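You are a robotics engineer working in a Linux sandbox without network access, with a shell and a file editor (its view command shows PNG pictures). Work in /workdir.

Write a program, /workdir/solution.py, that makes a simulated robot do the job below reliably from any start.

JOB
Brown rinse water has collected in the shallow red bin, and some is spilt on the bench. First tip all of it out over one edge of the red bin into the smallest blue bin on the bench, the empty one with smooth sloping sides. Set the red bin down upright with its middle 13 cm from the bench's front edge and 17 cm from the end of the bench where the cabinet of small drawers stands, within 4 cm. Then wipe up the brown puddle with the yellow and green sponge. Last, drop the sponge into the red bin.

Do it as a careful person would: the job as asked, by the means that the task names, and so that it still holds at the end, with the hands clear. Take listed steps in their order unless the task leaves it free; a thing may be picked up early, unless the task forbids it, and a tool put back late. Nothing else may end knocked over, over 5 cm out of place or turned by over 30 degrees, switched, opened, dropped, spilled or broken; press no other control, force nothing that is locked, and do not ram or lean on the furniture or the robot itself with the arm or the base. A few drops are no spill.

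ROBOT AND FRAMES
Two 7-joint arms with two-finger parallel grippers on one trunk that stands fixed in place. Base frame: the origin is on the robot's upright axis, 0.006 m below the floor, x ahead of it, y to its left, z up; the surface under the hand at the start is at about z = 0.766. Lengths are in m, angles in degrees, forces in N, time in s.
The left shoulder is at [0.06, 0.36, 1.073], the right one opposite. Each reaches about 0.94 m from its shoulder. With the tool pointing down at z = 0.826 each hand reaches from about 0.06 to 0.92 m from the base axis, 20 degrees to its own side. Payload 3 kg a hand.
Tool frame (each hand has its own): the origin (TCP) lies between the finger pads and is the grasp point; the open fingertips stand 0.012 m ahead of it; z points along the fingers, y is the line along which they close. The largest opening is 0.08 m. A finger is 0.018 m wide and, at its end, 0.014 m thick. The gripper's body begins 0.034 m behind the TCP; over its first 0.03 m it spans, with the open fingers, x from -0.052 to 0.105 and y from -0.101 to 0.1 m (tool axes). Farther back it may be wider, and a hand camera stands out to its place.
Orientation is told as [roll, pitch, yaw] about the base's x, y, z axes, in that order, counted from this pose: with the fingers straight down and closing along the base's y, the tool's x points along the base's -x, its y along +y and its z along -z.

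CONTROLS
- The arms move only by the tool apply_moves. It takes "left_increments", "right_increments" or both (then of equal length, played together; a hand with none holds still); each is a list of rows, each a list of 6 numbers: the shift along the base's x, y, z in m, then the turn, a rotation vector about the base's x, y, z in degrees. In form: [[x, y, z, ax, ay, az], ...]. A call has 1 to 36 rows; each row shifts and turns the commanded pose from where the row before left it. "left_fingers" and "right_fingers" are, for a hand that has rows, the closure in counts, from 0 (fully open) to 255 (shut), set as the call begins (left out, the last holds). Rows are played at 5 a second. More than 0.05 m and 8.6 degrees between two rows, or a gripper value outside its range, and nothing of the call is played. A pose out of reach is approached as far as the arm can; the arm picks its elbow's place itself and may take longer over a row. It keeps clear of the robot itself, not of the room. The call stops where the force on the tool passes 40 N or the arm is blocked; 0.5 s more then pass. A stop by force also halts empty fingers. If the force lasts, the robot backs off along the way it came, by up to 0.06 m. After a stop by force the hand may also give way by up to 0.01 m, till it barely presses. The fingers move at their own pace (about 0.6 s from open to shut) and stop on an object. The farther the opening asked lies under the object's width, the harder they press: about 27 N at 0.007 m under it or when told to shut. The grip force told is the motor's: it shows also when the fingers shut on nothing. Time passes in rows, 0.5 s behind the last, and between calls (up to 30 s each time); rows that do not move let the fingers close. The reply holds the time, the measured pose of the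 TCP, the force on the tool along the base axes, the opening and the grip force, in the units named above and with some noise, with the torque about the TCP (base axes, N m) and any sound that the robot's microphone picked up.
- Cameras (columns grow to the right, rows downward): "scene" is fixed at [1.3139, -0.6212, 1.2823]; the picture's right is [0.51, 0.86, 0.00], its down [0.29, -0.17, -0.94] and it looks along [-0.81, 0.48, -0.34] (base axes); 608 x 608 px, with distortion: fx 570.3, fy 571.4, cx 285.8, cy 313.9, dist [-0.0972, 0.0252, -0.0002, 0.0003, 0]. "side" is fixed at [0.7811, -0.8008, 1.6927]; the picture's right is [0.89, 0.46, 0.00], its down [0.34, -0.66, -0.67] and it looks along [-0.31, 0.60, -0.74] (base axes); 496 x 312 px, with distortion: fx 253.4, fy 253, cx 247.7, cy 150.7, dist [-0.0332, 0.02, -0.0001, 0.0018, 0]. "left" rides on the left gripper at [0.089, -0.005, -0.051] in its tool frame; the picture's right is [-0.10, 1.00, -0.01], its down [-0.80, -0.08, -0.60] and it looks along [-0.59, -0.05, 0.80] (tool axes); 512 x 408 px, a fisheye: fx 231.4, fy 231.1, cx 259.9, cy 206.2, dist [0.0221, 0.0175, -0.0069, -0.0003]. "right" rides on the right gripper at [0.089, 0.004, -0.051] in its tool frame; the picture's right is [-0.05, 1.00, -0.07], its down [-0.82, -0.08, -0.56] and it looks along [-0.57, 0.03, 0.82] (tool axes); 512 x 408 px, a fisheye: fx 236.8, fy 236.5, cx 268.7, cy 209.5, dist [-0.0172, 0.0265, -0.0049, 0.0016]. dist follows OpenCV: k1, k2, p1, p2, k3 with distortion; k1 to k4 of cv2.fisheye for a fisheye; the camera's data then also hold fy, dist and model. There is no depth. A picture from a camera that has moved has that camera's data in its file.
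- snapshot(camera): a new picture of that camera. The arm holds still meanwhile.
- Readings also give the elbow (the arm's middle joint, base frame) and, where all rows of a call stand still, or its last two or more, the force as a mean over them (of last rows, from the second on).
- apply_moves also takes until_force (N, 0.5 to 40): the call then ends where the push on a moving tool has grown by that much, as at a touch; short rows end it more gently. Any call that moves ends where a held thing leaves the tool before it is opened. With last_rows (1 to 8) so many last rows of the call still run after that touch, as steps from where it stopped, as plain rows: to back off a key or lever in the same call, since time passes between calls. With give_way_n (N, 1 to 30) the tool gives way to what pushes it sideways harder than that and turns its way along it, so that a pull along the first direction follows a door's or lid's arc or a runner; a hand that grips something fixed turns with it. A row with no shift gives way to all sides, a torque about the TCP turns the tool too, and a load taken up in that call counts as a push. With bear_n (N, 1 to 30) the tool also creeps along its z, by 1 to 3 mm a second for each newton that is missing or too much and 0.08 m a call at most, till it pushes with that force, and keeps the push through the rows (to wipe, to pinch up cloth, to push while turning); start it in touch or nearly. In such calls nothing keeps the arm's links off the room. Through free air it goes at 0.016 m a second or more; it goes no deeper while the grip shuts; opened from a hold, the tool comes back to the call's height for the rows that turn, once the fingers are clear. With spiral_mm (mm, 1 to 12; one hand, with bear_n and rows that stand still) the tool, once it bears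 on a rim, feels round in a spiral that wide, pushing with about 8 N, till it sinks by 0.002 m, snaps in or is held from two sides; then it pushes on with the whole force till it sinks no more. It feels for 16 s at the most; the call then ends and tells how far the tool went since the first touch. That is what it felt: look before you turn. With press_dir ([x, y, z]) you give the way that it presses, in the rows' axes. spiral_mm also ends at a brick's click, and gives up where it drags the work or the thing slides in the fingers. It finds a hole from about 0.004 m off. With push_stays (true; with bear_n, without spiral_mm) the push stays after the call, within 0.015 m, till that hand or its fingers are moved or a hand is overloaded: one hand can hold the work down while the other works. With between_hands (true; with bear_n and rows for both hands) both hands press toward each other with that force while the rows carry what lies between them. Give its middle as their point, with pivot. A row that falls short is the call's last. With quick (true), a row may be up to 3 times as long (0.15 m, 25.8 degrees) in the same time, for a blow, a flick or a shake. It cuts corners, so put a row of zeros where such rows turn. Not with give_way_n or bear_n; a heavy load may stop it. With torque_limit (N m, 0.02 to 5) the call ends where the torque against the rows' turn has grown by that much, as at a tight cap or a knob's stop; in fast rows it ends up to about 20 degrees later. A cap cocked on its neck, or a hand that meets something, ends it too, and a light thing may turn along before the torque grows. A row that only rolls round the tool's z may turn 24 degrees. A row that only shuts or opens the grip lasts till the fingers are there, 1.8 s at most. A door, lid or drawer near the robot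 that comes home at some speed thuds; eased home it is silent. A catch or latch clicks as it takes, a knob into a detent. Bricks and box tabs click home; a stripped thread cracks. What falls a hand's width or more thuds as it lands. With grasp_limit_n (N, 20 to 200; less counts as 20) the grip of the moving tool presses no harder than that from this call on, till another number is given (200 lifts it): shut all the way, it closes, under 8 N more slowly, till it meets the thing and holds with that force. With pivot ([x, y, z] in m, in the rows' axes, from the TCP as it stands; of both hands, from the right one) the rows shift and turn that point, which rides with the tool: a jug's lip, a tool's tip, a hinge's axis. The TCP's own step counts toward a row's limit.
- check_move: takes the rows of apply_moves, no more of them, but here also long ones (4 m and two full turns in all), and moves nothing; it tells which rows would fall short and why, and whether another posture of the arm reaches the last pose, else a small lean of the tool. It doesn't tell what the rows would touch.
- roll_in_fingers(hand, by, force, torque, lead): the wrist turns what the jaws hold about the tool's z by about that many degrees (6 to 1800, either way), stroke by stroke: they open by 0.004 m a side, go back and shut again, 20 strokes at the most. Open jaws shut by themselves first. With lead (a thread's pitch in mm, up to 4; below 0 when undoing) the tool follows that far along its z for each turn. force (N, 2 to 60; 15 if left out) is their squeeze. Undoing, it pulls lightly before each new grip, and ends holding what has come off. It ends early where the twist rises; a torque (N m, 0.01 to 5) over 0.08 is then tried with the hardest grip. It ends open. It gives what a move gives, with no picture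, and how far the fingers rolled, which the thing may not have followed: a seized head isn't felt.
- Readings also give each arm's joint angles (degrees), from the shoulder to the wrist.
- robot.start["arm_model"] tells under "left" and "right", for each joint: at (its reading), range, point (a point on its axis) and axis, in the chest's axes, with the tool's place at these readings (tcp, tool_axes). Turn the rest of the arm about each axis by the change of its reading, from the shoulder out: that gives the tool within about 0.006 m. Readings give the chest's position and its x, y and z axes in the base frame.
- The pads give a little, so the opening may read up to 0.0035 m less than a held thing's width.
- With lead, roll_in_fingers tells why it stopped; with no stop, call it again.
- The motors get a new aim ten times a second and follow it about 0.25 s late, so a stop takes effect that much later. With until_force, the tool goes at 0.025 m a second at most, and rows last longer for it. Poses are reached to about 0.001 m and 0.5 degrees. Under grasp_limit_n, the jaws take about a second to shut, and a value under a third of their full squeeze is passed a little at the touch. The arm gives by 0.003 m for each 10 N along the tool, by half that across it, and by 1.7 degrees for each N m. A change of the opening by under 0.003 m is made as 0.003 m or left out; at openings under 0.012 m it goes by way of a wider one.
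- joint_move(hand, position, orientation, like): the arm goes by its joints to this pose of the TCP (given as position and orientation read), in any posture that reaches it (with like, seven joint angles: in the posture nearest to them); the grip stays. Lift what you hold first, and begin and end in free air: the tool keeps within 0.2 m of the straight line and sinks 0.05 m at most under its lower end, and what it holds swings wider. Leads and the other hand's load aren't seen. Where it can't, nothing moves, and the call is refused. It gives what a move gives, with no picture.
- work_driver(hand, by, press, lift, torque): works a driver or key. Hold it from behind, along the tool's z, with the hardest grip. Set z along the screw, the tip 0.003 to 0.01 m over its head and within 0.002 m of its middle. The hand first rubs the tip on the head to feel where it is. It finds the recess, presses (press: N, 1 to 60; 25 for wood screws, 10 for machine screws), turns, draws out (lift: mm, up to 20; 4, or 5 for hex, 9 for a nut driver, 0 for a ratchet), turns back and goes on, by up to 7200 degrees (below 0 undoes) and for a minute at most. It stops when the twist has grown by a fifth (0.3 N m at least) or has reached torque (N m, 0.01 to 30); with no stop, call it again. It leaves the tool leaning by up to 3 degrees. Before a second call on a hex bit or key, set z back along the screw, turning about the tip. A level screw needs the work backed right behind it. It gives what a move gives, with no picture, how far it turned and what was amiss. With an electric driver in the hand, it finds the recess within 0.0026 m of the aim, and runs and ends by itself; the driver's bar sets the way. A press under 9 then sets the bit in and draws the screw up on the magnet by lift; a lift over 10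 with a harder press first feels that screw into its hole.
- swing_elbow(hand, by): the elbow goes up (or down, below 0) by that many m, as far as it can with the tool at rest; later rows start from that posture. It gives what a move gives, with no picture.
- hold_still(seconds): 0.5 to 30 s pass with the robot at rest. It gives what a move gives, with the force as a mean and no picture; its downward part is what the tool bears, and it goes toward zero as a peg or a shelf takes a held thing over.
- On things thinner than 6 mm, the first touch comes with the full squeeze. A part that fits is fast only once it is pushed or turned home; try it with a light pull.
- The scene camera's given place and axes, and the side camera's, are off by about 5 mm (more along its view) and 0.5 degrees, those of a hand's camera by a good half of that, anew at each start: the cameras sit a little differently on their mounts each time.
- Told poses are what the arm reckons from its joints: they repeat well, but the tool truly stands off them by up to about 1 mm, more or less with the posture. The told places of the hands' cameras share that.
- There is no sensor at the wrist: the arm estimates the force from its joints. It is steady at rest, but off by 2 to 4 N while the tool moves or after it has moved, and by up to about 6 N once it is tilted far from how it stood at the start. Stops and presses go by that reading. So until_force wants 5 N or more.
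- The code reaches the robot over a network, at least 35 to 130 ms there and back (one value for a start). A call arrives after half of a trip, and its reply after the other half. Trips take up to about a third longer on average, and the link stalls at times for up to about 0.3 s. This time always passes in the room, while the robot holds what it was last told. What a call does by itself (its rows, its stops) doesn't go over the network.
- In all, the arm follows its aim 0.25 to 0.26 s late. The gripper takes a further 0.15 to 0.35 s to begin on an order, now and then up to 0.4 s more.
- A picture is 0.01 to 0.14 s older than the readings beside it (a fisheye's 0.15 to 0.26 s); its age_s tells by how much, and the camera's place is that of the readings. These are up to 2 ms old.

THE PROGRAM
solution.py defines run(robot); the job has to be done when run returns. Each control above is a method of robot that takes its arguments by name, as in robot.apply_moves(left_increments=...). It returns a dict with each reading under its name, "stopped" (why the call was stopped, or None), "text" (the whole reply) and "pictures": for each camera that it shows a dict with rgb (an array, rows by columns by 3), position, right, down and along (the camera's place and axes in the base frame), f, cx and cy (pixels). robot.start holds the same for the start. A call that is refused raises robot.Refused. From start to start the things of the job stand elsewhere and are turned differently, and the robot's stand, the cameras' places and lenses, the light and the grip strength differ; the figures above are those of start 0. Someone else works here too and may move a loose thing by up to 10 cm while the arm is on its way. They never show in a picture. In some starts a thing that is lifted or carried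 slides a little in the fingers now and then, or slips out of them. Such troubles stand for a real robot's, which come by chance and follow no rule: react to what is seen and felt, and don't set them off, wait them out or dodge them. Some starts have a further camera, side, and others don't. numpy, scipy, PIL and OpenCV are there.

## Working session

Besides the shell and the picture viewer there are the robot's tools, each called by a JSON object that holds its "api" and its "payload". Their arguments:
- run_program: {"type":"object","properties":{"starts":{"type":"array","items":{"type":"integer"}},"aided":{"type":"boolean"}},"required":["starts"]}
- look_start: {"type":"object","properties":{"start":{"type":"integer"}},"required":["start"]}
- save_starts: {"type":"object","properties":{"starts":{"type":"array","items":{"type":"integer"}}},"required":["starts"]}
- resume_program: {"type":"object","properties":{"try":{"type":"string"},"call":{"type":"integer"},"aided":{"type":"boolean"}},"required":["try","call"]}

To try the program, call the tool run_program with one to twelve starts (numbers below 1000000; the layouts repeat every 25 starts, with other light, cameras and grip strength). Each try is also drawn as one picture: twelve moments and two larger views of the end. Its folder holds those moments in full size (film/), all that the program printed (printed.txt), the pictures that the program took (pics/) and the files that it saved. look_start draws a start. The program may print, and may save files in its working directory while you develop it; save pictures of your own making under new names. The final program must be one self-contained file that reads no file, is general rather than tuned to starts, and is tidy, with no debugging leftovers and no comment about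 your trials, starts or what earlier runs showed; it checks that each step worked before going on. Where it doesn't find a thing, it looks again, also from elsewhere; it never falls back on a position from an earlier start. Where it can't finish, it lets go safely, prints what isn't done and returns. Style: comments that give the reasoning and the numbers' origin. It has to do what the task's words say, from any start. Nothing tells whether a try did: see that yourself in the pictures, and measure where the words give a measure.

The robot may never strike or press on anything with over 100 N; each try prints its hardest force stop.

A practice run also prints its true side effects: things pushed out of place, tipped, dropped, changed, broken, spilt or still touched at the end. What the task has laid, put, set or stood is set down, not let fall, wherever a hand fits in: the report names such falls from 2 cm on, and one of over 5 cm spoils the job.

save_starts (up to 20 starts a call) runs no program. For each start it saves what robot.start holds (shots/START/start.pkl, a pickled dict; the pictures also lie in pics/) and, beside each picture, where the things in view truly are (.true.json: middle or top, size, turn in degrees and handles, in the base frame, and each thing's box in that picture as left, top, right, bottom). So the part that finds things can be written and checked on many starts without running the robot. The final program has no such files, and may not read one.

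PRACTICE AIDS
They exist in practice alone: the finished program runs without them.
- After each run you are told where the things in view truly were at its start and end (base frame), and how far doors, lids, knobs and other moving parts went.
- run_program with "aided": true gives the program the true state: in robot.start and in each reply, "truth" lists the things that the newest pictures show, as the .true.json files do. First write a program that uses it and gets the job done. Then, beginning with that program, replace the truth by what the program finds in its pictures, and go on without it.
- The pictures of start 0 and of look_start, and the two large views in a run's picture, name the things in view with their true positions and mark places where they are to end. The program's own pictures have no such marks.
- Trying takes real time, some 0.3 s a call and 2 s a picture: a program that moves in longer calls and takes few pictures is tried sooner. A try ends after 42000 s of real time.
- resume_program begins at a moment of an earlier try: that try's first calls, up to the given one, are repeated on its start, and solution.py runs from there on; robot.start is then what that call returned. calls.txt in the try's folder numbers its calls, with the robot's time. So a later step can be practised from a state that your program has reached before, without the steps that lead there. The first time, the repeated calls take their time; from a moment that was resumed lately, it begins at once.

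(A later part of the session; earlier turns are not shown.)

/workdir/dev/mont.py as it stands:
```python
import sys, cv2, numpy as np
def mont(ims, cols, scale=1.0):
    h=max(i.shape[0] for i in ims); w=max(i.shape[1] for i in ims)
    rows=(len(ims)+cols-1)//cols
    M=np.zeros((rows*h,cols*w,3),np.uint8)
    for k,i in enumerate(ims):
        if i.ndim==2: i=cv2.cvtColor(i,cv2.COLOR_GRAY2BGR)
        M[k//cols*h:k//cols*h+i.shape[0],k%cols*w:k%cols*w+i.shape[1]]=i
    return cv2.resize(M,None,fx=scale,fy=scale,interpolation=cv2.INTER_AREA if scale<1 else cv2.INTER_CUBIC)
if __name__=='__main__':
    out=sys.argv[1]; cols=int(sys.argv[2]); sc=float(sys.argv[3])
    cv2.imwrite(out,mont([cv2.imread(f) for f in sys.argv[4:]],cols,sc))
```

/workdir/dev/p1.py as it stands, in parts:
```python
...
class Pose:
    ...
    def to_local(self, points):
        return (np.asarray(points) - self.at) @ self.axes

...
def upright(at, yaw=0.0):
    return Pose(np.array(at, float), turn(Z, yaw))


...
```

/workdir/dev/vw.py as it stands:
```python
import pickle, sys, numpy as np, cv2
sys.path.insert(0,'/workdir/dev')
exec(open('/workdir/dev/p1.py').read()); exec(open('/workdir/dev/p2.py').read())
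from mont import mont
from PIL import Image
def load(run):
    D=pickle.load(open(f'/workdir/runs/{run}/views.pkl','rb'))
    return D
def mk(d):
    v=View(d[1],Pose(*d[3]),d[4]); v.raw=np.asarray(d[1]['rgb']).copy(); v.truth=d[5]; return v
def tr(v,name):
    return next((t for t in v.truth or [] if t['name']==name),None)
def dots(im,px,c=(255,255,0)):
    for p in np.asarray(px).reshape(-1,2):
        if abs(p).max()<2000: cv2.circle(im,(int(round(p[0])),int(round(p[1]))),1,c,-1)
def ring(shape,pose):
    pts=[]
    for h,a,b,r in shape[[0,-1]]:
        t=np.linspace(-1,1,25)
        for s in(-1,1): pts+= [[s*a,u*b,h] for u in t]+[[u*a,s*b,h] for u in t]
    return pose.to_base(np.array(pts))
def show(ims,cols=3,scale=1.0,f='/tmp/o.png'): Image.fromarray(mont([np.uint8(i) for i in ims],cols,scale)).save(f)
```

```bash
cd /workdir && cat > /tmp/t.py <<'EOF'
exec(open('dev/vw.py').read())
import json,glob,os
L={}
for p in glob.glob('/workdir/shots/*'):
    n=int(os.path.basename(p)); T={}
    for f in glob.glob(p+'/**/*.true.json',recursive=True):
        j=json.load(open(f)); j=j if isinstance(j,list) else j.get('things',j)
        for t in j: T[t['name']]=t
    t=T['packing bench front']; B=upright(t['top'],t['yaw']+90)@upright([-.13,.975,0])
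    for k,t in T.items():
        if 'centre' in t: L.setdefault(n%25,{})[k]=(B.to_local(t['centre']).round(3).tolist(),None if t.get('yaw') is None else round((t['yaw']-B.yaw)%180-90),t.get('size'))
print({k:v[2] for k,v in L[3].items() if any(w in k for w in('crate','scale','cabinet','bin'))})
for n in sorted(L):
    print(n,*[(L[n][k][0][:2],L[n][k][1]) if k in L[n] else None for k in('red reject bin','small blue parts bin','blue shaft crate','parts scale','sponge')])
EOF
python3 /tmp/t.py; for r in 84 127 132; do grep "tip l" runs/025_start$r/log.txt | sed 's/ F \[[^]]*\]//; s/ w [0-9.]* g [0-9.]*//; s/t=[0-9.]* //' | cut -c1-120; done
```

```text
{'red reject bin': [0.29, 0.13, 0.075], 'small blue parts bin': [0.34, 0.235, 0.13], 'scale power key': None, 'parts scale': [0.27, 0.3, 0.09], 'blue shaft crate': [0.455, 0.345, 0.16]}
0 ([0.106, -0.27], 8) ([0.12, -0.612], 1) None ([0.385, -0.222], 2) ([0.211, -1.04], None)
1 ([0.091, -0.176], 1) ([0.128, -0.632], 2) None None ([0.078, -1.064], None)
2 ([0.115, -0.182], 25) ([0.125, -0.613], -3) None None ([0.13, -1.117], None)
3 ([0.155, -0.163], 10) ([0.115, -0.573], 5) ([0.448, -0.647], 0) ([0.415, -0.201], 8) ([0.1, -1.135], None)
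4 ([0.107, -0.162], 35) ([0.127, -0.62], -3) None None ([0.218, -0.918], None)
5 ([0.11, -0.179], 30) ([0.132, -0.611], 1) None None ([0.147, -1.151], None)
6 ([0.079, -0.152], 8) ([0.123, -0.616], -4) None None ([0.075, -1.104], None)
7 ([0.102, -0.275], -23) ([0.132, -0.626], -4) ([0.449, -0.65], 0) None ([0.061, -1.048], None)
8 ([0.152, -0.181], 12) ([0.13, -0.626], 5) ([0.447, -0.647], 0) None ([0.08, -1.049], None)
9 ([0.09, -0.204], 23) ([0.129, -0.618], 3) None None ([0.167, -1.083], None)
10 ([0.148, -0.257], 1) ([0.124, -0.619], 6) None None ([0.199, -1.041], None)
11 ([0.118, -0.156], -2) ([0.118, -0.57], 4) None None ([0.203, -1.087], None)
12 ([0.157, -0.192], -5) ([0.13, -0.624], 2) ([0.448, -0.649], 0) None ([0.171, -1.051], None)
32 (68) empty>tip l [0.5138, -0.2221, 1.0119] [0.1, -44.5, -90.5] q [8, 35, 48, 105, 19, 18, -64]  
33 (338) empty>tip l [0.5155, -0.1615, 1.0365] [0.0, -75.6, -90.1] q [-26, 70, 85, 121, 24, -2, -98]  
34 (746) empty>tip l [0.5153, -0.0857, 1.0485] [-179.3, -74.0, 89.1] q [-42, 99, 92, 126, 53, 11, -147]  
36 (574) empty>tip l [0.5141, -0.1864, 0.992] [-0.2, 0.0, -90.4] q [42, 33, 11, 83, -6, 64, -37]  
32 (70) empty>tip l [0.5362, -0.2041, 1.0021] [0.0, -44.9, -95.0] q [3, 38, 51, 103, 18, 23, -71]  
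33 (351) empty>tip l [0.5413, -0.1423, 1.0283] [-0.2, -75.9, -94.5] q [-28, 68, 82, 117, 28, 10, -104]  
34 (733) empty>tip l [0.5491, -0.0672, 1.039] [180.0, -74.5, 85.0] q [-42, 91, 87, 121, 46, 24, -136]  
36 (598) empty>tip l [0.54, -0.1675, 0.9834] [0.0, 0.2, -94.7] q [36, 35, 16, 82, -10, 64, -42]  
32 (51) empty>tip l [0.4789, -0.1781, 0.9971] [-0.3, -45.1, -90.5] q [4, 27, 51, 117, 40, 15, -82]  
33 (337) empty>tip l [0.4777, -0.1165, 1.0224] [0.3, -76.0, -90.8] q [-34, 71, 91, 129, 52, -4, -126]  
34 (738) empty>tip l [0.4784, -0.0408, 1.0333] [179.0, -74.3, 90.5] q [-51, 91, 88, 135, 66, 18, -158]  
36 (570) empty>tip l [0.4786, -0.1423, 0.9769] [-0.1, -0.2, -90.9] q [36, 24, 16, 101, -8, 56, -36]  
```

```bash
cd /workdir; ls; ls dev; wc -l dev/p1.py dev/p2.py; cat dev/build.sh
```

```text
__pycache__
dev
pics
runs
shots
solution.py
start0
build.sh
calib.py
dbg.py
dry.py
e1.py
e2.py
e3.py
e4.py
e5.py
exp1.py
exp2.py
exp3.py
exp4.py
exp5.py
exp6.py
exp7.py
geo.py
inhand.py
kin.py
lib0.py
mont.py
p1.py
p2.py
p2_old.py
resid.py
seat.py
stands.py
summ.py
t1.py
t2.py
t3.py
v1.py
vw.py
  536 dev/p1.py
  606 dev/p2.py
 1142 total
#!/bin/sh
cd /workdir; cat dev/p1.py dev/p2.py "$@" > solution.py; python3 -m py_compile solution.py
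```

```bash
cd /workdir; cat dev/p2.py
```

```text
# -------------------------------------------------------------------------------------- moving

ROW_TIME, ROWS_PER_CALL = 0.2, 36
ROW_SHIFT, ROW_TURN = 0.048, 8.4  # just under the most that a row may ask
TOUCH = 7.0  # the force reading is off by up to 4 N in motion


class Arm:
    def __init__(self, robot, side):
        self.robot, self.side = robot, side
        self._read(robot.start)

    def _read(self, reply):
        spin = Rotation.from_euler("xyz", reply[f"{self.side}_orientation"], degrees=True).as_matrix()
        self.pose = Pose(np.array(reply[f"{self.side}_position"], float), spin @ FINGERS_DOWN)
        self.opening = reply[f"{self.side}_width"]
        self.squeeze = reply[f"{self.side}_finger_force"]
        return reply

    @property
    def holds(self):
        """Empty fingers either shut fully, or stop at the opening asked and press on nothing."""
        return self.opening > 0.0015 and self.squeeze > 2

    def look(self):
        return View(self.robot.snapshot(camera=self.side)["pictures"][self.side], self.pose, self.opening)

    def wait(self, seconds):
        self._read(self.robot.hold_still(seconds=seconds))

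    def _play(self, rows, **options):
        """Play the rows; return why they were stopped, or None, and how many were played before that."""
        played = 0
        for part in np.array_split(np.array(rows), -(-len(rows) // ROWS_PER_CALL)):
            reply = self._read(self.robot.apply_moves(**{f"{self.side}_increments": part.tolist()}, **options))
            if reply["stopped"]:
                row = re.search(r"row (\d+)", reply["stopped"])
                return reply["stopped"], played + (int(row[1]) - 1 if row else 0)
            played += len(part)
        return None, played

    def _legs(self, poses, speed, spin, eased):
        """For each pose, the rows that lead to it from the one before."""
        shift, swing = min(speed * ROW_TIME, ROW_SHIFT), min(spin * ROW_TIME, ROW_TURN)
        legs = []
        for last, pose in zip([self.pose, *poses], poses):
            step = last.step_to(pose)
            count = max(np.linalg.norm(step[:3]) / shift, np.linalg.norm(step[3:]) / swing, 1e-6)
            if eased:  # half a cosine, whose middle is pi / 2 times as fast as its mean
                count = min(int(np.ceil(count * np.pi / 2)), ROWS_PER_CALL)  # a second call would jerk
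                done = (1 - np.cos(np.linspace(0, np.pi, count + 1))) / 2
            else:
                done = np.linspace(0, 1, int(np.ceil(count)) + 1)
            legs.append(np.diff(done)[:, None] * step)
        return legs

    def move(self, *poses, speed=0.22, spin=40.0, eased=False, exact=True, **options):
        """Go through the poses on straight lines, at no more than speed m/s and spin degrees/s. The robot
        also stops for a held thing that has only stirred; while the fingers still feel it, go on."""
        for _ in range(len(poses) + 5):
            legs = self._legs(poses, speed, spin, eased)
            stopped, played = self._play(np.concatenate(legs), **options)
            if not (stopped and "left the tool" in stopped and self.holds):
                break
            passed = np.searchsorted(np.cumsum([len(leg) for leg in legs[:-1]]), played, side="right")
            poses = poses[passed:]
        if stopped:
            raise Setback(f"the {self.side} hand {stopped}")
        short = self.pose.step_to(poses[-1])
        if exact and (np.linalg.norm(short[:3]) > 0.015 or np.linalg.norm(short[3:]) > 5):
            raise Setback(f"the {self.side} hand did not get to {poses[-1].at.round(3)}")

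    def feel(self, pose, speed=0.025):
        """Go toward the pose, but only until something is touched; return whether that happened."""
        stopped, _ = self._play(self._legs([pose], speed, 10.0, False)[0], until_force=TOUCH)
        return bool(stopped)

    def grip(self, opening, settle=0.0, **options):
        counts = int(round(255 * (1 - opening / FULL_OPENING)))
        rows = np.zeros((1 + round(settle / ROW_TIME), 6))
        self._play(rows, **{f"{self.side}_fingers": counts}, **options)

    def reaches(self, *poses):
        rows = [a.step_to(b).tolist() for a, b in zip((self.pose,) + poses, poses)]
        return "fall short" not in self.robot.check_move(**{f"{self.side}_increments": rows})["text"]

    def travel(self, pose, over, **options):
        """Go to the pose without coming below the height over on the way across. A wide turn is split,
        so that it goes by way of yaw 0: the wrist cannot go round the other way."""
        way = [self.pose.at_height(max(over, self.pose.at[2])), pose.at_height(max(over, pose.at[2])), pose]
        if abs(self.pose.yaw - pose.yaw) > 150:
            way.insert(1, hand_down((way[0].at + way[1].at) / 2, (self.pose.yaw + pose.yaw) / 2))
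        self.move(*way, **options)


# ------------------------------------------------------------------------------------- the job

TRIES = 4
# The bench's height is told as about 0.766 and varies by 0.01; it is felt for over three times that.
ROUGH_BENCH_Z, BENCH_Z_RANGE = 0.766, 0.03
LEFT_ASIDE = (-0.1, 0.3, 0.42)  # from the red bin: it shows from there, and the right hand has room

# The red bin is pinched in the middle of the long wall that faces the robot: nothing stands on that
# side, and the load's lever is only half the bin's width. The wall is 3 mm thick and its middle
# 0.0635 from the bin's. 0.025 under the rim the pads clear the lip and the palm keeps 9 mm off it.
RED_WALL = 0.003
RED_GRIP = hand_down([-0.0635, 0, RED_HEIGHT - 0.025], yaw=-90)
RED_SPOUT = np.array([0, 0.145, RED_HEIGHT])  # the middle of the short edge that the water leaves by
RED_CARRY = BLUE_HEIGHT + 0.045  # its foot above the bench
SCALE_MARGIN = 0.012  # of the 0.04 allowed, toward the front: the scale stands right behind the place

# Tipping over the short edge keeps the stream (0.12 wide) well within the blue bin's mouth (0.2).
# Rows: tilt, the spout's place along the blue bin, its height above the bench. The spout sinks to
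# the rim's level as soon as the tilt allows, for a short fall. Upright walls drain past 90 degrees.
TIPPING = np.array([[0, 0.03, RED_CARRY + RED_HEIGHT],
                    [45, -0.03, BLUE_HEIGHT + 0.03],
                    [65, -0.03, BLUE_HEIGHT + 0.005],
                    [106, -0.03, BLUE_HEIGHT + 0.005]])

# The sponge is pinched across its width, with the fingertips above the ring gauges' 0.014 and so
# well clear of the bench in wiping. Squashed to this opening it pushes back with about 6 N.
SPONGE_GRIP_HEIGHT, SPONGE_OPENING = FINGERTIP + 0.016, 0.036
WIPE_PRESS = 0.005  # the foam gives about 1 mm for each newton
HAND_ROOM = 0.008  # the least gap between the hand and a bin


class Job:
    def __init__(self, robot):
        self.troubles = (Setback, robot.Refused)
        self.left, self.right = Arm(robot, "left"), Arm(robot, "right")
        self.bench = self.red_bin = self.blue_bin = self.sponge = None  # where they were last seen
        self.sponge_top = "green"
        self.as_gripped = self.sponge_in_hand = self.puddle = None

    @property
    def bench_z(self):
        return ROUGH_BENCH_Z if self.bench is None else self.bench.at[2]

    @property
    def above_all(self):
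        """A height of the TCP at which the fingers, even with the sponge, pass over the crates."""
        return self.bench_z + CRATE_HEIGHT + 0.05

    def look_from(self, arm, pose):
        arm.travel(pose, self.above_all, exact=False)
        return arm.look()

    # ---- finding things

    def survey(self):
        """Find the bench's edges by sight and its height by touch: a camera that sits a few millimetres
        off along the tool would misjudge the height by as much, and with it every grip."""
        views = []
        for arm, x, y in ((self.left, 0.6, 0.55), (self.right, 0.6, -0.42),
                          (self.left, 0.5, 0.62), (self.right, 0.5, -0.55),
                          (self.left, 0.56, 0.35), (self.right, 0.6, -0.15)):
            views.append(self.look_from(arm, hand_down([x, y, self.bench_z + 0.35], pitch=25)))
            rough = find_bench(views, self.bench_z) if arm is self.right else None
            spot = rough and find_bare_spot(views[-1], rough)
            if spot is not None:
                break
        else:
            raise Setback("the bench's edges, or a bare spot on it, are not to be seen")
        probe = hand_down(spot + Z * FINGERTIP)
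        self.right.grip(0.02)
        self.right.travel(probe.shifted(Z * 2 * BENCH_Z_RANGE), self.above_all)
        touched = self.right.feel(probe.shifted(Z * -BENCH_Z_RANGE), speed=0.015)
        height = self.right.pose.at[2] - FINGERTIP
        self.right.move(self.right.pose.at_height(self.above_all), right_fingers=0)
        if not touched or height > ROUGH_BENCH_Z + BENCH_Z_RANGE / 2:
            raise Setback("the fingers did not come down on the bench")
        self.bench = find_bench(views, height) or rough.at_height(height)
        sponge = sight_sponge(views[-1], self.bench, "green")
        if sponge:  # else its foam might be taken for the puddle
            self.note_puddle(find_brown(views[-1], self.bench, sponge[1].pose, faintest=0.4))

    def note_puddle(self, patches):
        """The largest brown patch is the puddle, unless it is a mere drop."""
        if patches and np.ptp(patches[0], axis=0).max() > 0.025:
            self.puddle = patches[0]

    def find_red_bin(self):
        """Look for the red bin from above; return its sighting."""
        places = [self.bench.to_base([x, y, 0]) for x, y in ((0.1, -0.2), (0.1, -0.4), (0.2, -0.1), (0, -0.2))]
        if self.red_bin is not None:
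            places.insert(0, self.red_bin.at)
        for place in places:
            view = self.look_from(self.left, hand_down(place + Z * 0.3, pitch=28))
            found = sight(view, view.red, RED_BIN, self.bench_z)
            if found:
                self.red_bin = found[1].pose
                return found[0]
        raise Setback("the red bin is not to be seen standing upright on the bench")

    def find_blue_bin(self):
        """Look for the small blue bin from above the bench's front strip; return the view of it."""
        places = [self.bench.to_base([x, y, 0]) for x, y in ((0.13, -0.66), (0.13, -0.82), (0.2, -0.56), (0.1, -1))]
        if self.blue_bin is not None:
            places.insert(0, self.blue_bin.at - Y * 0.05)
        for place in places:
            view = self.look_from(self.right, hand_down(place + Z * 0.42, pitch=20))
            found = find_blue_bin(view, self.bench)
            if found:
                self.blue_bin = found
                return view
        raise Setback("the small blue bin is not to be seen")

    def find_sponge(self):
        """Look for the sponge from above the bench's front strip; return its sighting."""
        beside = self.bench.to_local(self.blue_bin.at)[1]
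        places = [self.bench.to_base([0.2, beside - gap, 0]) for gap in (0.42, 0.3, 0.6, 0.75)]
        if self.sponge is not None:
            places.insert(0, self.sponge.at + X * 0.02)
        for place in places:
            view = self.look_from(self.right, hand_down(place + Z * 0.26, pitch=20))
            for top in SPONGE_TOPS:
                found = sight_sponge(view, self.bench, top)
                if found:
                    self.sponge, self.sponge_top = found[1].pose, top
                    return found[0]
        raise Setback("the sponge is not to be seen lying on the bench")

    # ---- the red bin

    def holds_red_bin(self):
        return self.left.holds and self.left.opening < 3 * RED_WALL

    def aim_at_red_bin(self):
        """Bring the open fingers over the red bin's wall, by three views from ever nearer. If they
        disagree, the bin has been moved meanwhile."""
        for _ in range(TRIES):
            sightings = [self.find_red_bin()]
            view = self.look_from(self.left, self.red_bin @ hand_down([0, 0.05, RED_HEIGHT + 0.18], -90))
            found = sight(view, view.red, RED_BIN, self.bench_z)
            if not found or apart(found[1].pose, self.red_bin) > 0.02:
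                continue
            sightings.append(found[0])
            fit = fit_shape(RED_BIN, sightings, found[1].pose)
            self.left.grip(0.03)
            self.left.move((fit.pose @ RED_GRIP).at_height(self.bench_z + RED_HEIGHT + FINGERTIP + 0.015))
            close = red_outline(self.left.look())
            if close:
                fit = fit_shape(RED_BIN, sightings + [close], fit.pose.at_height(self.bench_z))
                if fit.share > 0.7:
                    return fit
        raise Setback("the views of the red bin do not agree")

    def centre_wall(self):
        """Fingers that shut on a wall 2 mm off their middle jerk the bin, and drops fly. So one finger first
        creeps up to the wall and draws it along a little. The wall's place is then known exactly."""
        self.left.grip(0.011)
        across, gap = self.red_bin.axes[:, 0], (self.left.opening - RED_WALL) / 2
        self.left.move(self.left.pose.shifted(-across * (gap + 0.004)), speed=0.008, eased=True)
        middle = self.left.pose.shifted(across * gap)
        for _ in range(2):  # on turning back, the arm stays a millimetre short
            self.left.move(middle, speed=0.008)

    def take_red_bin(self):
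        fit = self.aim_at_red_bin()
        self.red_bin = fit.pose.at_height(self.bench_z)
        if self.left.feel(self.red_bin @ RED_GRIP):
            raise Setback("the fingers met something on the way to the red bin's wall")
        if not fit.agrees(RED_BIN, red_outline(self.left.look())):
            raise Setback("the red bin's wall is not between the fingers")
        self.centre_wall()
        self.left.grip(0.0, grasp_limit_n=60)  # above their full squeeze; a limit makes them shut slowly
        if not self.holds_red_bin():
            raise Setback("the fingers did not get the red bin's wall")
        self.as_gripped = self.left.look()
        self.carry(self.red_bin.shifted(Z * RED_CARRY), speed=0.08)
        self.check_seat()

    def check_seat(self, side_view=None):
        """A red bin that has slid or turned in the fingers is put back, to be gripped anew."""
        if not (shows_same_red(self.as_gripped, self.left.look())
                and (side_view is None or shows_red_bin_at(side_view, self.held_red_bin))):
            self.set_down(self.red_bin)
            raise Setback("the red bin has slid in the fingers")

    def carry(self, *poses, speed=0.12, spin=15.0, eased=True):
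        """Move the held red bin through these poses of its own."""
        self.left.move(*(pose @ RED_GRIP for pose in poses), speed=speed, spin=spin, eased=eased)
        if not self.holds_red_bin():
            raise Setback("the red bin has left the fingers")

    def tipped(self, tilt):
        """The red bin's pose over the blue bin at this tilt."""
< truncated lines 290-319 >
...=25.0)
        self.check_seat(self.right.look())  # if it sits as before, it was tilted as far as the hand
        self.carry(self.red_place.shifted(Z * RED_CARRY), speed=0.22, spin=25.0)
        view = self.find_blue_bin()
        if not shows_water_in(view, self.blue_bin):
            raise Setback("no water shows in the blue bin")

    def set_down(self, place):
        """Stand the held red bin on the bench and let go of it. The last 0.045 go by touch, since it may
        have slid down to the fingertips, by 0.037."""
        self.carry(place.shifted(Z * RED_CARRY))
        self.carry(place.shifted(Z * 0.045), speed=0.15)
        touched = self.left.feel((place @ RED_GRIP).shifted(Z * -0.012), speed=0.015)
        if not touched or self.held_red_bin.at[2] > place.at[2] + 0.04:
            raise Setback("the red bin did not come down on the bench")
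        self.red_bin = place
        self.left.grip(0.03)
        self.left.move(self.left.pose.at_height(self.above_all), speed=0.12)

    @property
    def red_place(self):
        return self.bench @ upright([FROM_FRONT - SCALE_MARGIN, -FROM_END, 0])

    def red_bin_is_placed(self):
        """Measure it; 0.015 of the tolerance is kept for the errors of measuring."""
        self.find_red_bin()
        return apart(self.red_bin, self.bench @ upright([FROM_FRONT, -FROM_END, 0])) < PLACE_TOLERANCE - 0.015

    def place_red_bin(self):
        if not self.holds_red_bin():
            if self.red_bin_is_placed():
                return
            self.take_red_bin()
        self.set_down(self.red_place)
        if not self.red_bin_is_placed():
            raise Setback("the red bin stands off its place")

    # ---- the sponge

    def holds_sponge(self):
        return (self.sponge_in_hand is not None and self.right.holds
                and abs(self.right.opening - SPONGE_OPENING) < 0.012)

    def sponge_grip(self, sponge, clutter):
        """The best grip across the sponge. Where a bin is in the way, the hand goes askew or off the
        middle, by as much as the open fingers and the foam allow."""
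        options = []
        for yaw in sponge.yaw + np.array([-90, 90]):
            for skew in range(-15, 16, 5):
                for shift in np.arange(-0.015, 0.016, 0.005):
                    if -95 < yaw + skew < 165:  # the wrist's range here
                        grip = hand_down(sponge.to_base([0, shift, 0]), yaw + skew)
                        grip = grip.at_height(self.bench_z + SPONGE_GRIP_HEIGHT)
                        tight = max(0.0, 3 - clutter.room_for_hand(grip) / HAND_ROOM)
                        cost = (skew / 15) ** 2 + (shift / 0.015) ** 2 + tight ** 2 + abs(yaw - 90) / 900
                        options.append((cost, grip))
        return min(options, key=lambda option: option[0])[1]

    def drag_sponge_clear(self, clutter):
        """For a sponge that lies too near a bin to be gripped: press the fingertips into it, with the hand
        turned as it has room, and draw it toward the front, where the bench is free."""
        presses = [hand_down(self.sponge.to_base([x, y, SPONGE_HEIGHT + FINGERTIP - 0.012]), yaw)
                   for yaw in range(-90, 151, 10) for x in (0, -0.012, 0.012) for y in (0, -0.015, 0.015)]
        press = max(presses, key=clutter.room_for_hand)
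        pulls = [self.bench.axes @ turn(Z, way) @ X * 0.06 for way in range(90, 271, 30)]
        pulls = [pull for pull in pulls if self.bench.to_local(self.sponge.at + pull)[0] > 0.06
                 and clutter.room_for_hand(press.shifted(pull)) > HAND_ROOM]
        if not pulls or clutter.room_for_hand(press) < HAND_ROOM / 2:
            raise Setback("there is no room for the hand at the sponge")
        pull = max(pulls, key=lambda by: clutter.room_for_hand(self.sponge_grip(self.sponge.shifted(by), clutter)))
        self.right.grip(0.015)
        self.right.travel(press.shifted(Z * 0.03), self.above_all)
        self.right.feel(press)
        self.right.move(self.right.pose.shifted(pull), speed=0.04)
        self.right.move(self.right.pose.at_height(self.above_all))
        self.sponge = self.sponge.shifted(pull)

    def aim_at_sponge(self):
        """Bring the open fingers over the sponge, by three views as for the red bin; return the grip."""
        for _ in range(TRIES):
            if self.right.opening < FULL_OPENING - 0.005:
                self.right.grip(FULL_OPENING)
            first = self.find_sponge()
            top, shape = self.sponge_top, SPONGE_TOPS[self.sponge_top]
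            clutter = Clutter(first.view, self.bench, self.blue_bin)
            grip = self.sponge_grip(self.sponge, clutter)
            if clutter.room_for_hand(grip) < HAND_ROOM:
                self.drag_sponge_clear(clutter)
                continue
            found = sight_sponge(self.look_from(self.right, grip.shifted(Z * 0.13)), self.bench, top)
            if not found or apart(found[1].pose, self.sponge) > 0.018:
                continue
            fit = fit_shape(shape, [first, found[0]], found[1].pose)
            grip = grip.shifted((fit.pose.at - self.sponge.at) * [1, 1, 0])
            self.sponge = fit.pose.at_height(self.bench_z)
            self.right.move(grip.at_height(self.bench_z + SPONGE_HEIGHT + FINGERTIP + 0.012), speed=0.08)
            if fit.agrees(shape, sponge_outline(self.right.look(), self.bench, top)):
                return grip
        raise Setback("the views of the sponge do not agree")

    def take_sponge(self):
        self.sponge_in_hand = None
        grip = self.aim_at_sponge()
        if self.right.feel(grip):
            if self.right.pose.at[2] > grip.at[2] + 0.004:
                raise Setback("the fingers met something on the way to the sponge")
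            self.right.move(self.right.pose.shifted(Z * 0.003))  # off the top of a ring gauge
        self.right.grip(SPONGE_OPENING, settle=0.6)  # on foam the fingers overshoot and come back
        self.sponge_in_hand = self.right.pose.inverse() @ self.sponge
        if not self.holds_sponge():
            raise Setback("the fingers did not get the sponge")
        self.bring_sponge(self.right.pose.shifted(Z * 0.03), speed=0.08)

    def bring_sponge(self, *poses, **options):
        self.right.move(*poses, **options)
        if not self.holds_sponge():
            raise Setback("the sponge has left the fingers")

    def look_for_brown(self, place, faintest):
        """A view of this place on the bench, past the end of the held sponge, and the brown in it."""
        pose = self.bench @ hand_down([place[0], place[1] + 0.055, CRATE_HEIGHT + 0.05], 90)
        view = self.look_from(self.right, pose)
        if not self.holds_sponge():
            raise Setback("the sponge has left the fingers")
        return view, find_brown(view, self.bench, view.tool @ self.sponge_in_hand, faintest)

    def look_at_puddle(self):
        """A view of the puddle's place, and even faint brown that lies or has been pushed about there."""
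        middle = self.puddle.mean(0)
        view, patches = self.look_for_brown(middle, faintest=0.25)
        return view, [patch for patch in patches if np.linalg.norm(patch.mean(0) - middle) < 0.08]

    def wipe_over(self, wet, clutter, press):
        """Strokes square to the front edge, with the sponge broadside on. The hand then shows its narrow
        side to the blue bin, and the fingers' flats push the sponge along."""
        (near, right, _), (far, left, _) = wet.min(0), wet.max(0)
        half_width, half_length = SPONGE[-1, 1:3]

        def tool(x, y, z):
            pose = self.bench @ hand_down([x, y, z], 90)
            return pose.shifted(-pose.axes @ self.sponge_in_hand.at)

        # A lane through the middle, then two or more whose outer sides overlap the water's by 0.02.
        spread = max((left - right) / 2 + 0.02 - half_length, 0.008)
        lanes = (left + right) / 2 + np.r_[0, np.linspace(-spread, spread, 2 + int(spread / 0.025))]
        # The sponge is set down behind the water, as far as there is room, and stays on the bench.
        start, end = far + half_width + 0.012, max(near - 0.005, half_width + 0.01)
        heel = grid(np.linspace(0.5, 1, 3) * half_width, np.linspace(-1, 1, 15) * (half_length + spread))
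        while start > far - half_width / 2 and (
                clutter.room_on_bench(self.bench.to_base(heel + [start, lanes[0], 0])) < 0.006
                or clutter.room_for_hand(tool(start, lanes[1], 0)) < HAND_ROOM):
            start -= 0.004
        for index in range(len(lanes)):
            while min(clutter.room_for_hand(tool(x, lanes[index], 0)) for x in np.linspace(start, end, 4)) < HAND_ROOM:
                lanes[index] -= 0.002
                if lanes[index] < right - half_length:
                    raise Setback("there is no room for the hand at the puddle")
        self.bring_sponge(tool(start, lanes[0], 0).at_height(self.right.pose.at[2]))
        self.bring_sponge(tool(start, lanes[0], 0.015), speed=0.15)
        self.bring_sponge(tool(start, lanes[0], -press), speed=0.025)
        back = min(start, far + 0.015)
        self.bring_sponge(*(tool(x, y, -press) for y in lanes for x in (back, end, back)), speed=0.06)
        self.bring_sponge(self.right.pose.shifted(Z * 0.03), speed=0.06)

    def wipe(self):
        if not self.holds_sponge():
            self.take_sponge()
        beside = self.bench.to_local(self.blue_bin.at)[1]
        for gap in (0.24, 0.4, 0.56, 0.72):
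            if self.puddle is None:
                self.note_puddle(self.look_for_brown([0.12, beside - gap], faintest=0.4)[1])
        if self.puddle is None:
            raise Setback("the puddle is not to be seen")
        view, wet = self.look_at_puddle()
        wet.append(self.puddle)
        for count in range(TRIES):
            self.wipe_over(np.concatenate(wet), Clutter(view, self.bench, self.blue_bin), WIPE_PRESS + 0.001 * count)
            view, wet = self.look_at_puddle()
            if not wet:
                return
        raise Setback("brown water still shows on the bench")

    def drop_pose(self):
        """Where to let go: with the hand 0.01 above the rim. The red bin stands at the edge of the right
        arm's reach, so the sponge goes in toward its near end, with the hand leaning as little as will do."""
        for lean, along in ((0, 0.06), (12, 0.07), (22, 0.07), (32, 0.07), (42, 0.07), (52, 0.08)):
            target = self.red_bin.to_base([0, -along, 0])
            outward = (target - RIGHT_SHOULDER) * [1, 1, 0]
            outward /= np.linalg.norm(outward)
            axes = turn(np.cross(outward, Z), lean) @ hand_down(target, self.red_bin.yaw + 90).axes
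            lowest = (np.r_[HAND_OUTLINE, OPEN_FINGERTIPS] @ axes[2]).min()
            pose = Pose(target - axes @ self.sponge_in_hand.to_base(Z * SPONGE_HEIGHT / 2), axes)
            pose = pose.at_height(self.bench_z + RED_HEIGHT + 0.01 - lowest)
            spare = pose.shifted(outward * 0.012)
            if self.right.reaches(spare.at_height(self.above_all), spare):
                break
        return pose

    def sponge_is_in_red_bin(self):
        """Whether 10 of the sponge's 60 square centimetres show in the red bin's mouth."""
        view = self.find_red_bin().view
        cell = 0.004
        mouth = grid(np.arange(-0.056, 0.057, cell), np.arange(-0.136, 0.137, cell), RED_HEIGHT)
        sponge = sponge_mask(view, self.bench, "green") | sponge_mask(view, self.bench, "yellow")
        return sample(sponge, view.pixels(self.red_bin.to_base(mouth))).sum() * cell ** 2 > 10e-4

    def withdraw_right_hand(self):
        """Back to its own side, which leaves the air above the red bin to the left hand."""
        rest = self.bench @ hand_down([0.15, self.puddle[:, 1].mean(), 0], 90)
        self.right.travel(rest.at_height(self.above_all), self.above_all)

    def drop_sponge(self):
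        self.withdraw_right_hand()
        self.place_red_bin()
        if not self.holds_sponge():
            if self.sponge_is_in_red_bin():
                return
            self.take_sponge()
            self.withdraw_right_hand()
        self.left.move(Pose(self.red_bin.at + LEFT_ASIDE, turn(X, -25) @ FINGERS_DOWN), exact=False)
        pose = self.drop_pose()
        self.bring_sponge(pose.at_height(self.above_all), eased=True)
        if not shows_red_bin_at(self.left.look(), self.red_bin):
            raise Setback("the red bin is not under the sponge")
        self.bring_sponge(pose, speed=0.08)
        self.right.grip(FULL_OPENING)
        self.withdraw_right_hand()
        if not self.sponge_is_in_red_bin():
            raise Setback("the sponge is not in the red bin")

    # ---- recovering

    def make_safe(self):
        """After a setback: the hands up in free air, and a held red bin level over where it stood."""
        if self.holds_red_bin():
            if self.held_red_bin.tilt > 10:
                self.tip(0, rate=15.0)
            self.carry(self.held_red_bin.at_height(self.bench_z + RED_CARRY))
            self.carry(self.red_bin.shifted(Z * RED_CARRY))
        elif self.left.holds:
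            self.left.grip(0.03)
        for arm in (self.left, self.right):
            if arm.pose.at[2] < self.above_all - 0.01:
                arm.move(arm.pose.at_height(self.above_all), speed=0.1, exact=False)

    def let_go(self):
        """On giving up: what the hands hold goes back to where it was taken from."""
        self.make_safe()
        if self.holds_red_bin():
            self.set_down(self.red_bin)
        if self.holds_sponge():
            grip = self.sponge @ self.sponge_in_hand.inverse()
            self.right.travel(grip.shifted(Z * 0.03), self.above_all)
            self.right.feel(grip)
            self.right.grip(FULL_OPENING)
            self.right.move(grip.at_height(self.above_all))

    def attempt(self, step, name):
        """Each step begins by looking how things stand, so it can simply be tried again."""
        for count in range(TRIES):
            try:
                if count:
                    self.make_safe()
                step()
                return True
            except self.troubles as trouble:
                print(f"Trying to {name}: {trouble}.")
        return False


def run(robot):
    job = Job(robot)
    steps = [(job.survey, "find the bench"),
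             (job.empty_red_bin, "tip the water into the blue bin"),
             (job.place_red_bin, "set the red bin down at its place"),
             (job.wipe, "wipe up the puddle"),
             (job.drop_sponge, "drop the sponge into the red bin"),
             (job.place_red_bin, "see that the red bin is still at its place")]
    while steps and job.attempt(*steps[0]):
        steps.pop(0)
    if not steps:
        print("The job is done.")
        return
    try:
        job.let_go()
    except job.troubles as trouble:
        print(f"Trying to let go: {trouble}.")
    print(f"Not done: {'; '.join(name for _, name in steps)}.")
```

```bash
cd /workdir; sed -n 285,325p dev/p2.py
```

```text
        if not self.holds_red_bin():
            raise Setback("the red bin has left the fingers")

    def tipped(self, tilt):
        """The red bin's pose over the blue bin at this tilt."""
        along, height = (np.interp(tilt, TIPPING[:, 0], TIPPING[:, column]) for column in (1, 2))
        axes = self.blue_bin.axes @ turn(X, -tilt)
        spout = self.blue_bin.at_height(self.bench_z).to_base([0, along, height])
        return Pose(spout - axes @ RED_SPOUT, axes)

    @property
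    def held_red_bin(self):
        return self.left.pose @ RED_GRIP.inverse()

    def tip(self, to, rate):
        now = self.held_red_bin.tilt
        tilts = np.linspace(now, to, int(abs(to - now) / (rate * ROW_TIME)) + 2)[1:]
        self.carry(*map(self.tipped, tilts), speed=0.2, spin=40.0, eased=False)

    def empty_red_bin(self):
        self.find_blue_bin()
        # From here the right hand sees both bins, clear of the red one's rising end.
        watch = self.blue_bin.at + self.bench.axes @ [-0.14, -0.45, 0.45]
        self.right.move(Pose(watch, turn(X, 30) @ FINGERS_DOWN))
        if not self.holds_red_bin():
            self.take_red_bin()
        self.carry(self.tipped(0))
        view = self.right.look()
        self.check_seat(view)
        if not shows_blue_corner(view, self.blue_bin):
            raise Setback("the blue bin is not under the red one")
        self.tip(45, rate=12.0)
        self.tip(TIPPING[-1, 0], rate=6.0)  # slowly, so that the water runs and does not gush
        self.left.wait(3.0)  # the last of it drips off
        self.tip(0, rate=25.0)
        self.check_seat(self.right.look())  # if it sits as before, it was tilted as far as the hand
        self.carry(self.red_place.shifted(Z * RED_CARRY), speed=0.22, spin=25.0)
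        view = self.find_blue_bin()
        if not shows_water_in(view, self.blue_bin):
            raise Setback("no water shows in the blue bin")
```

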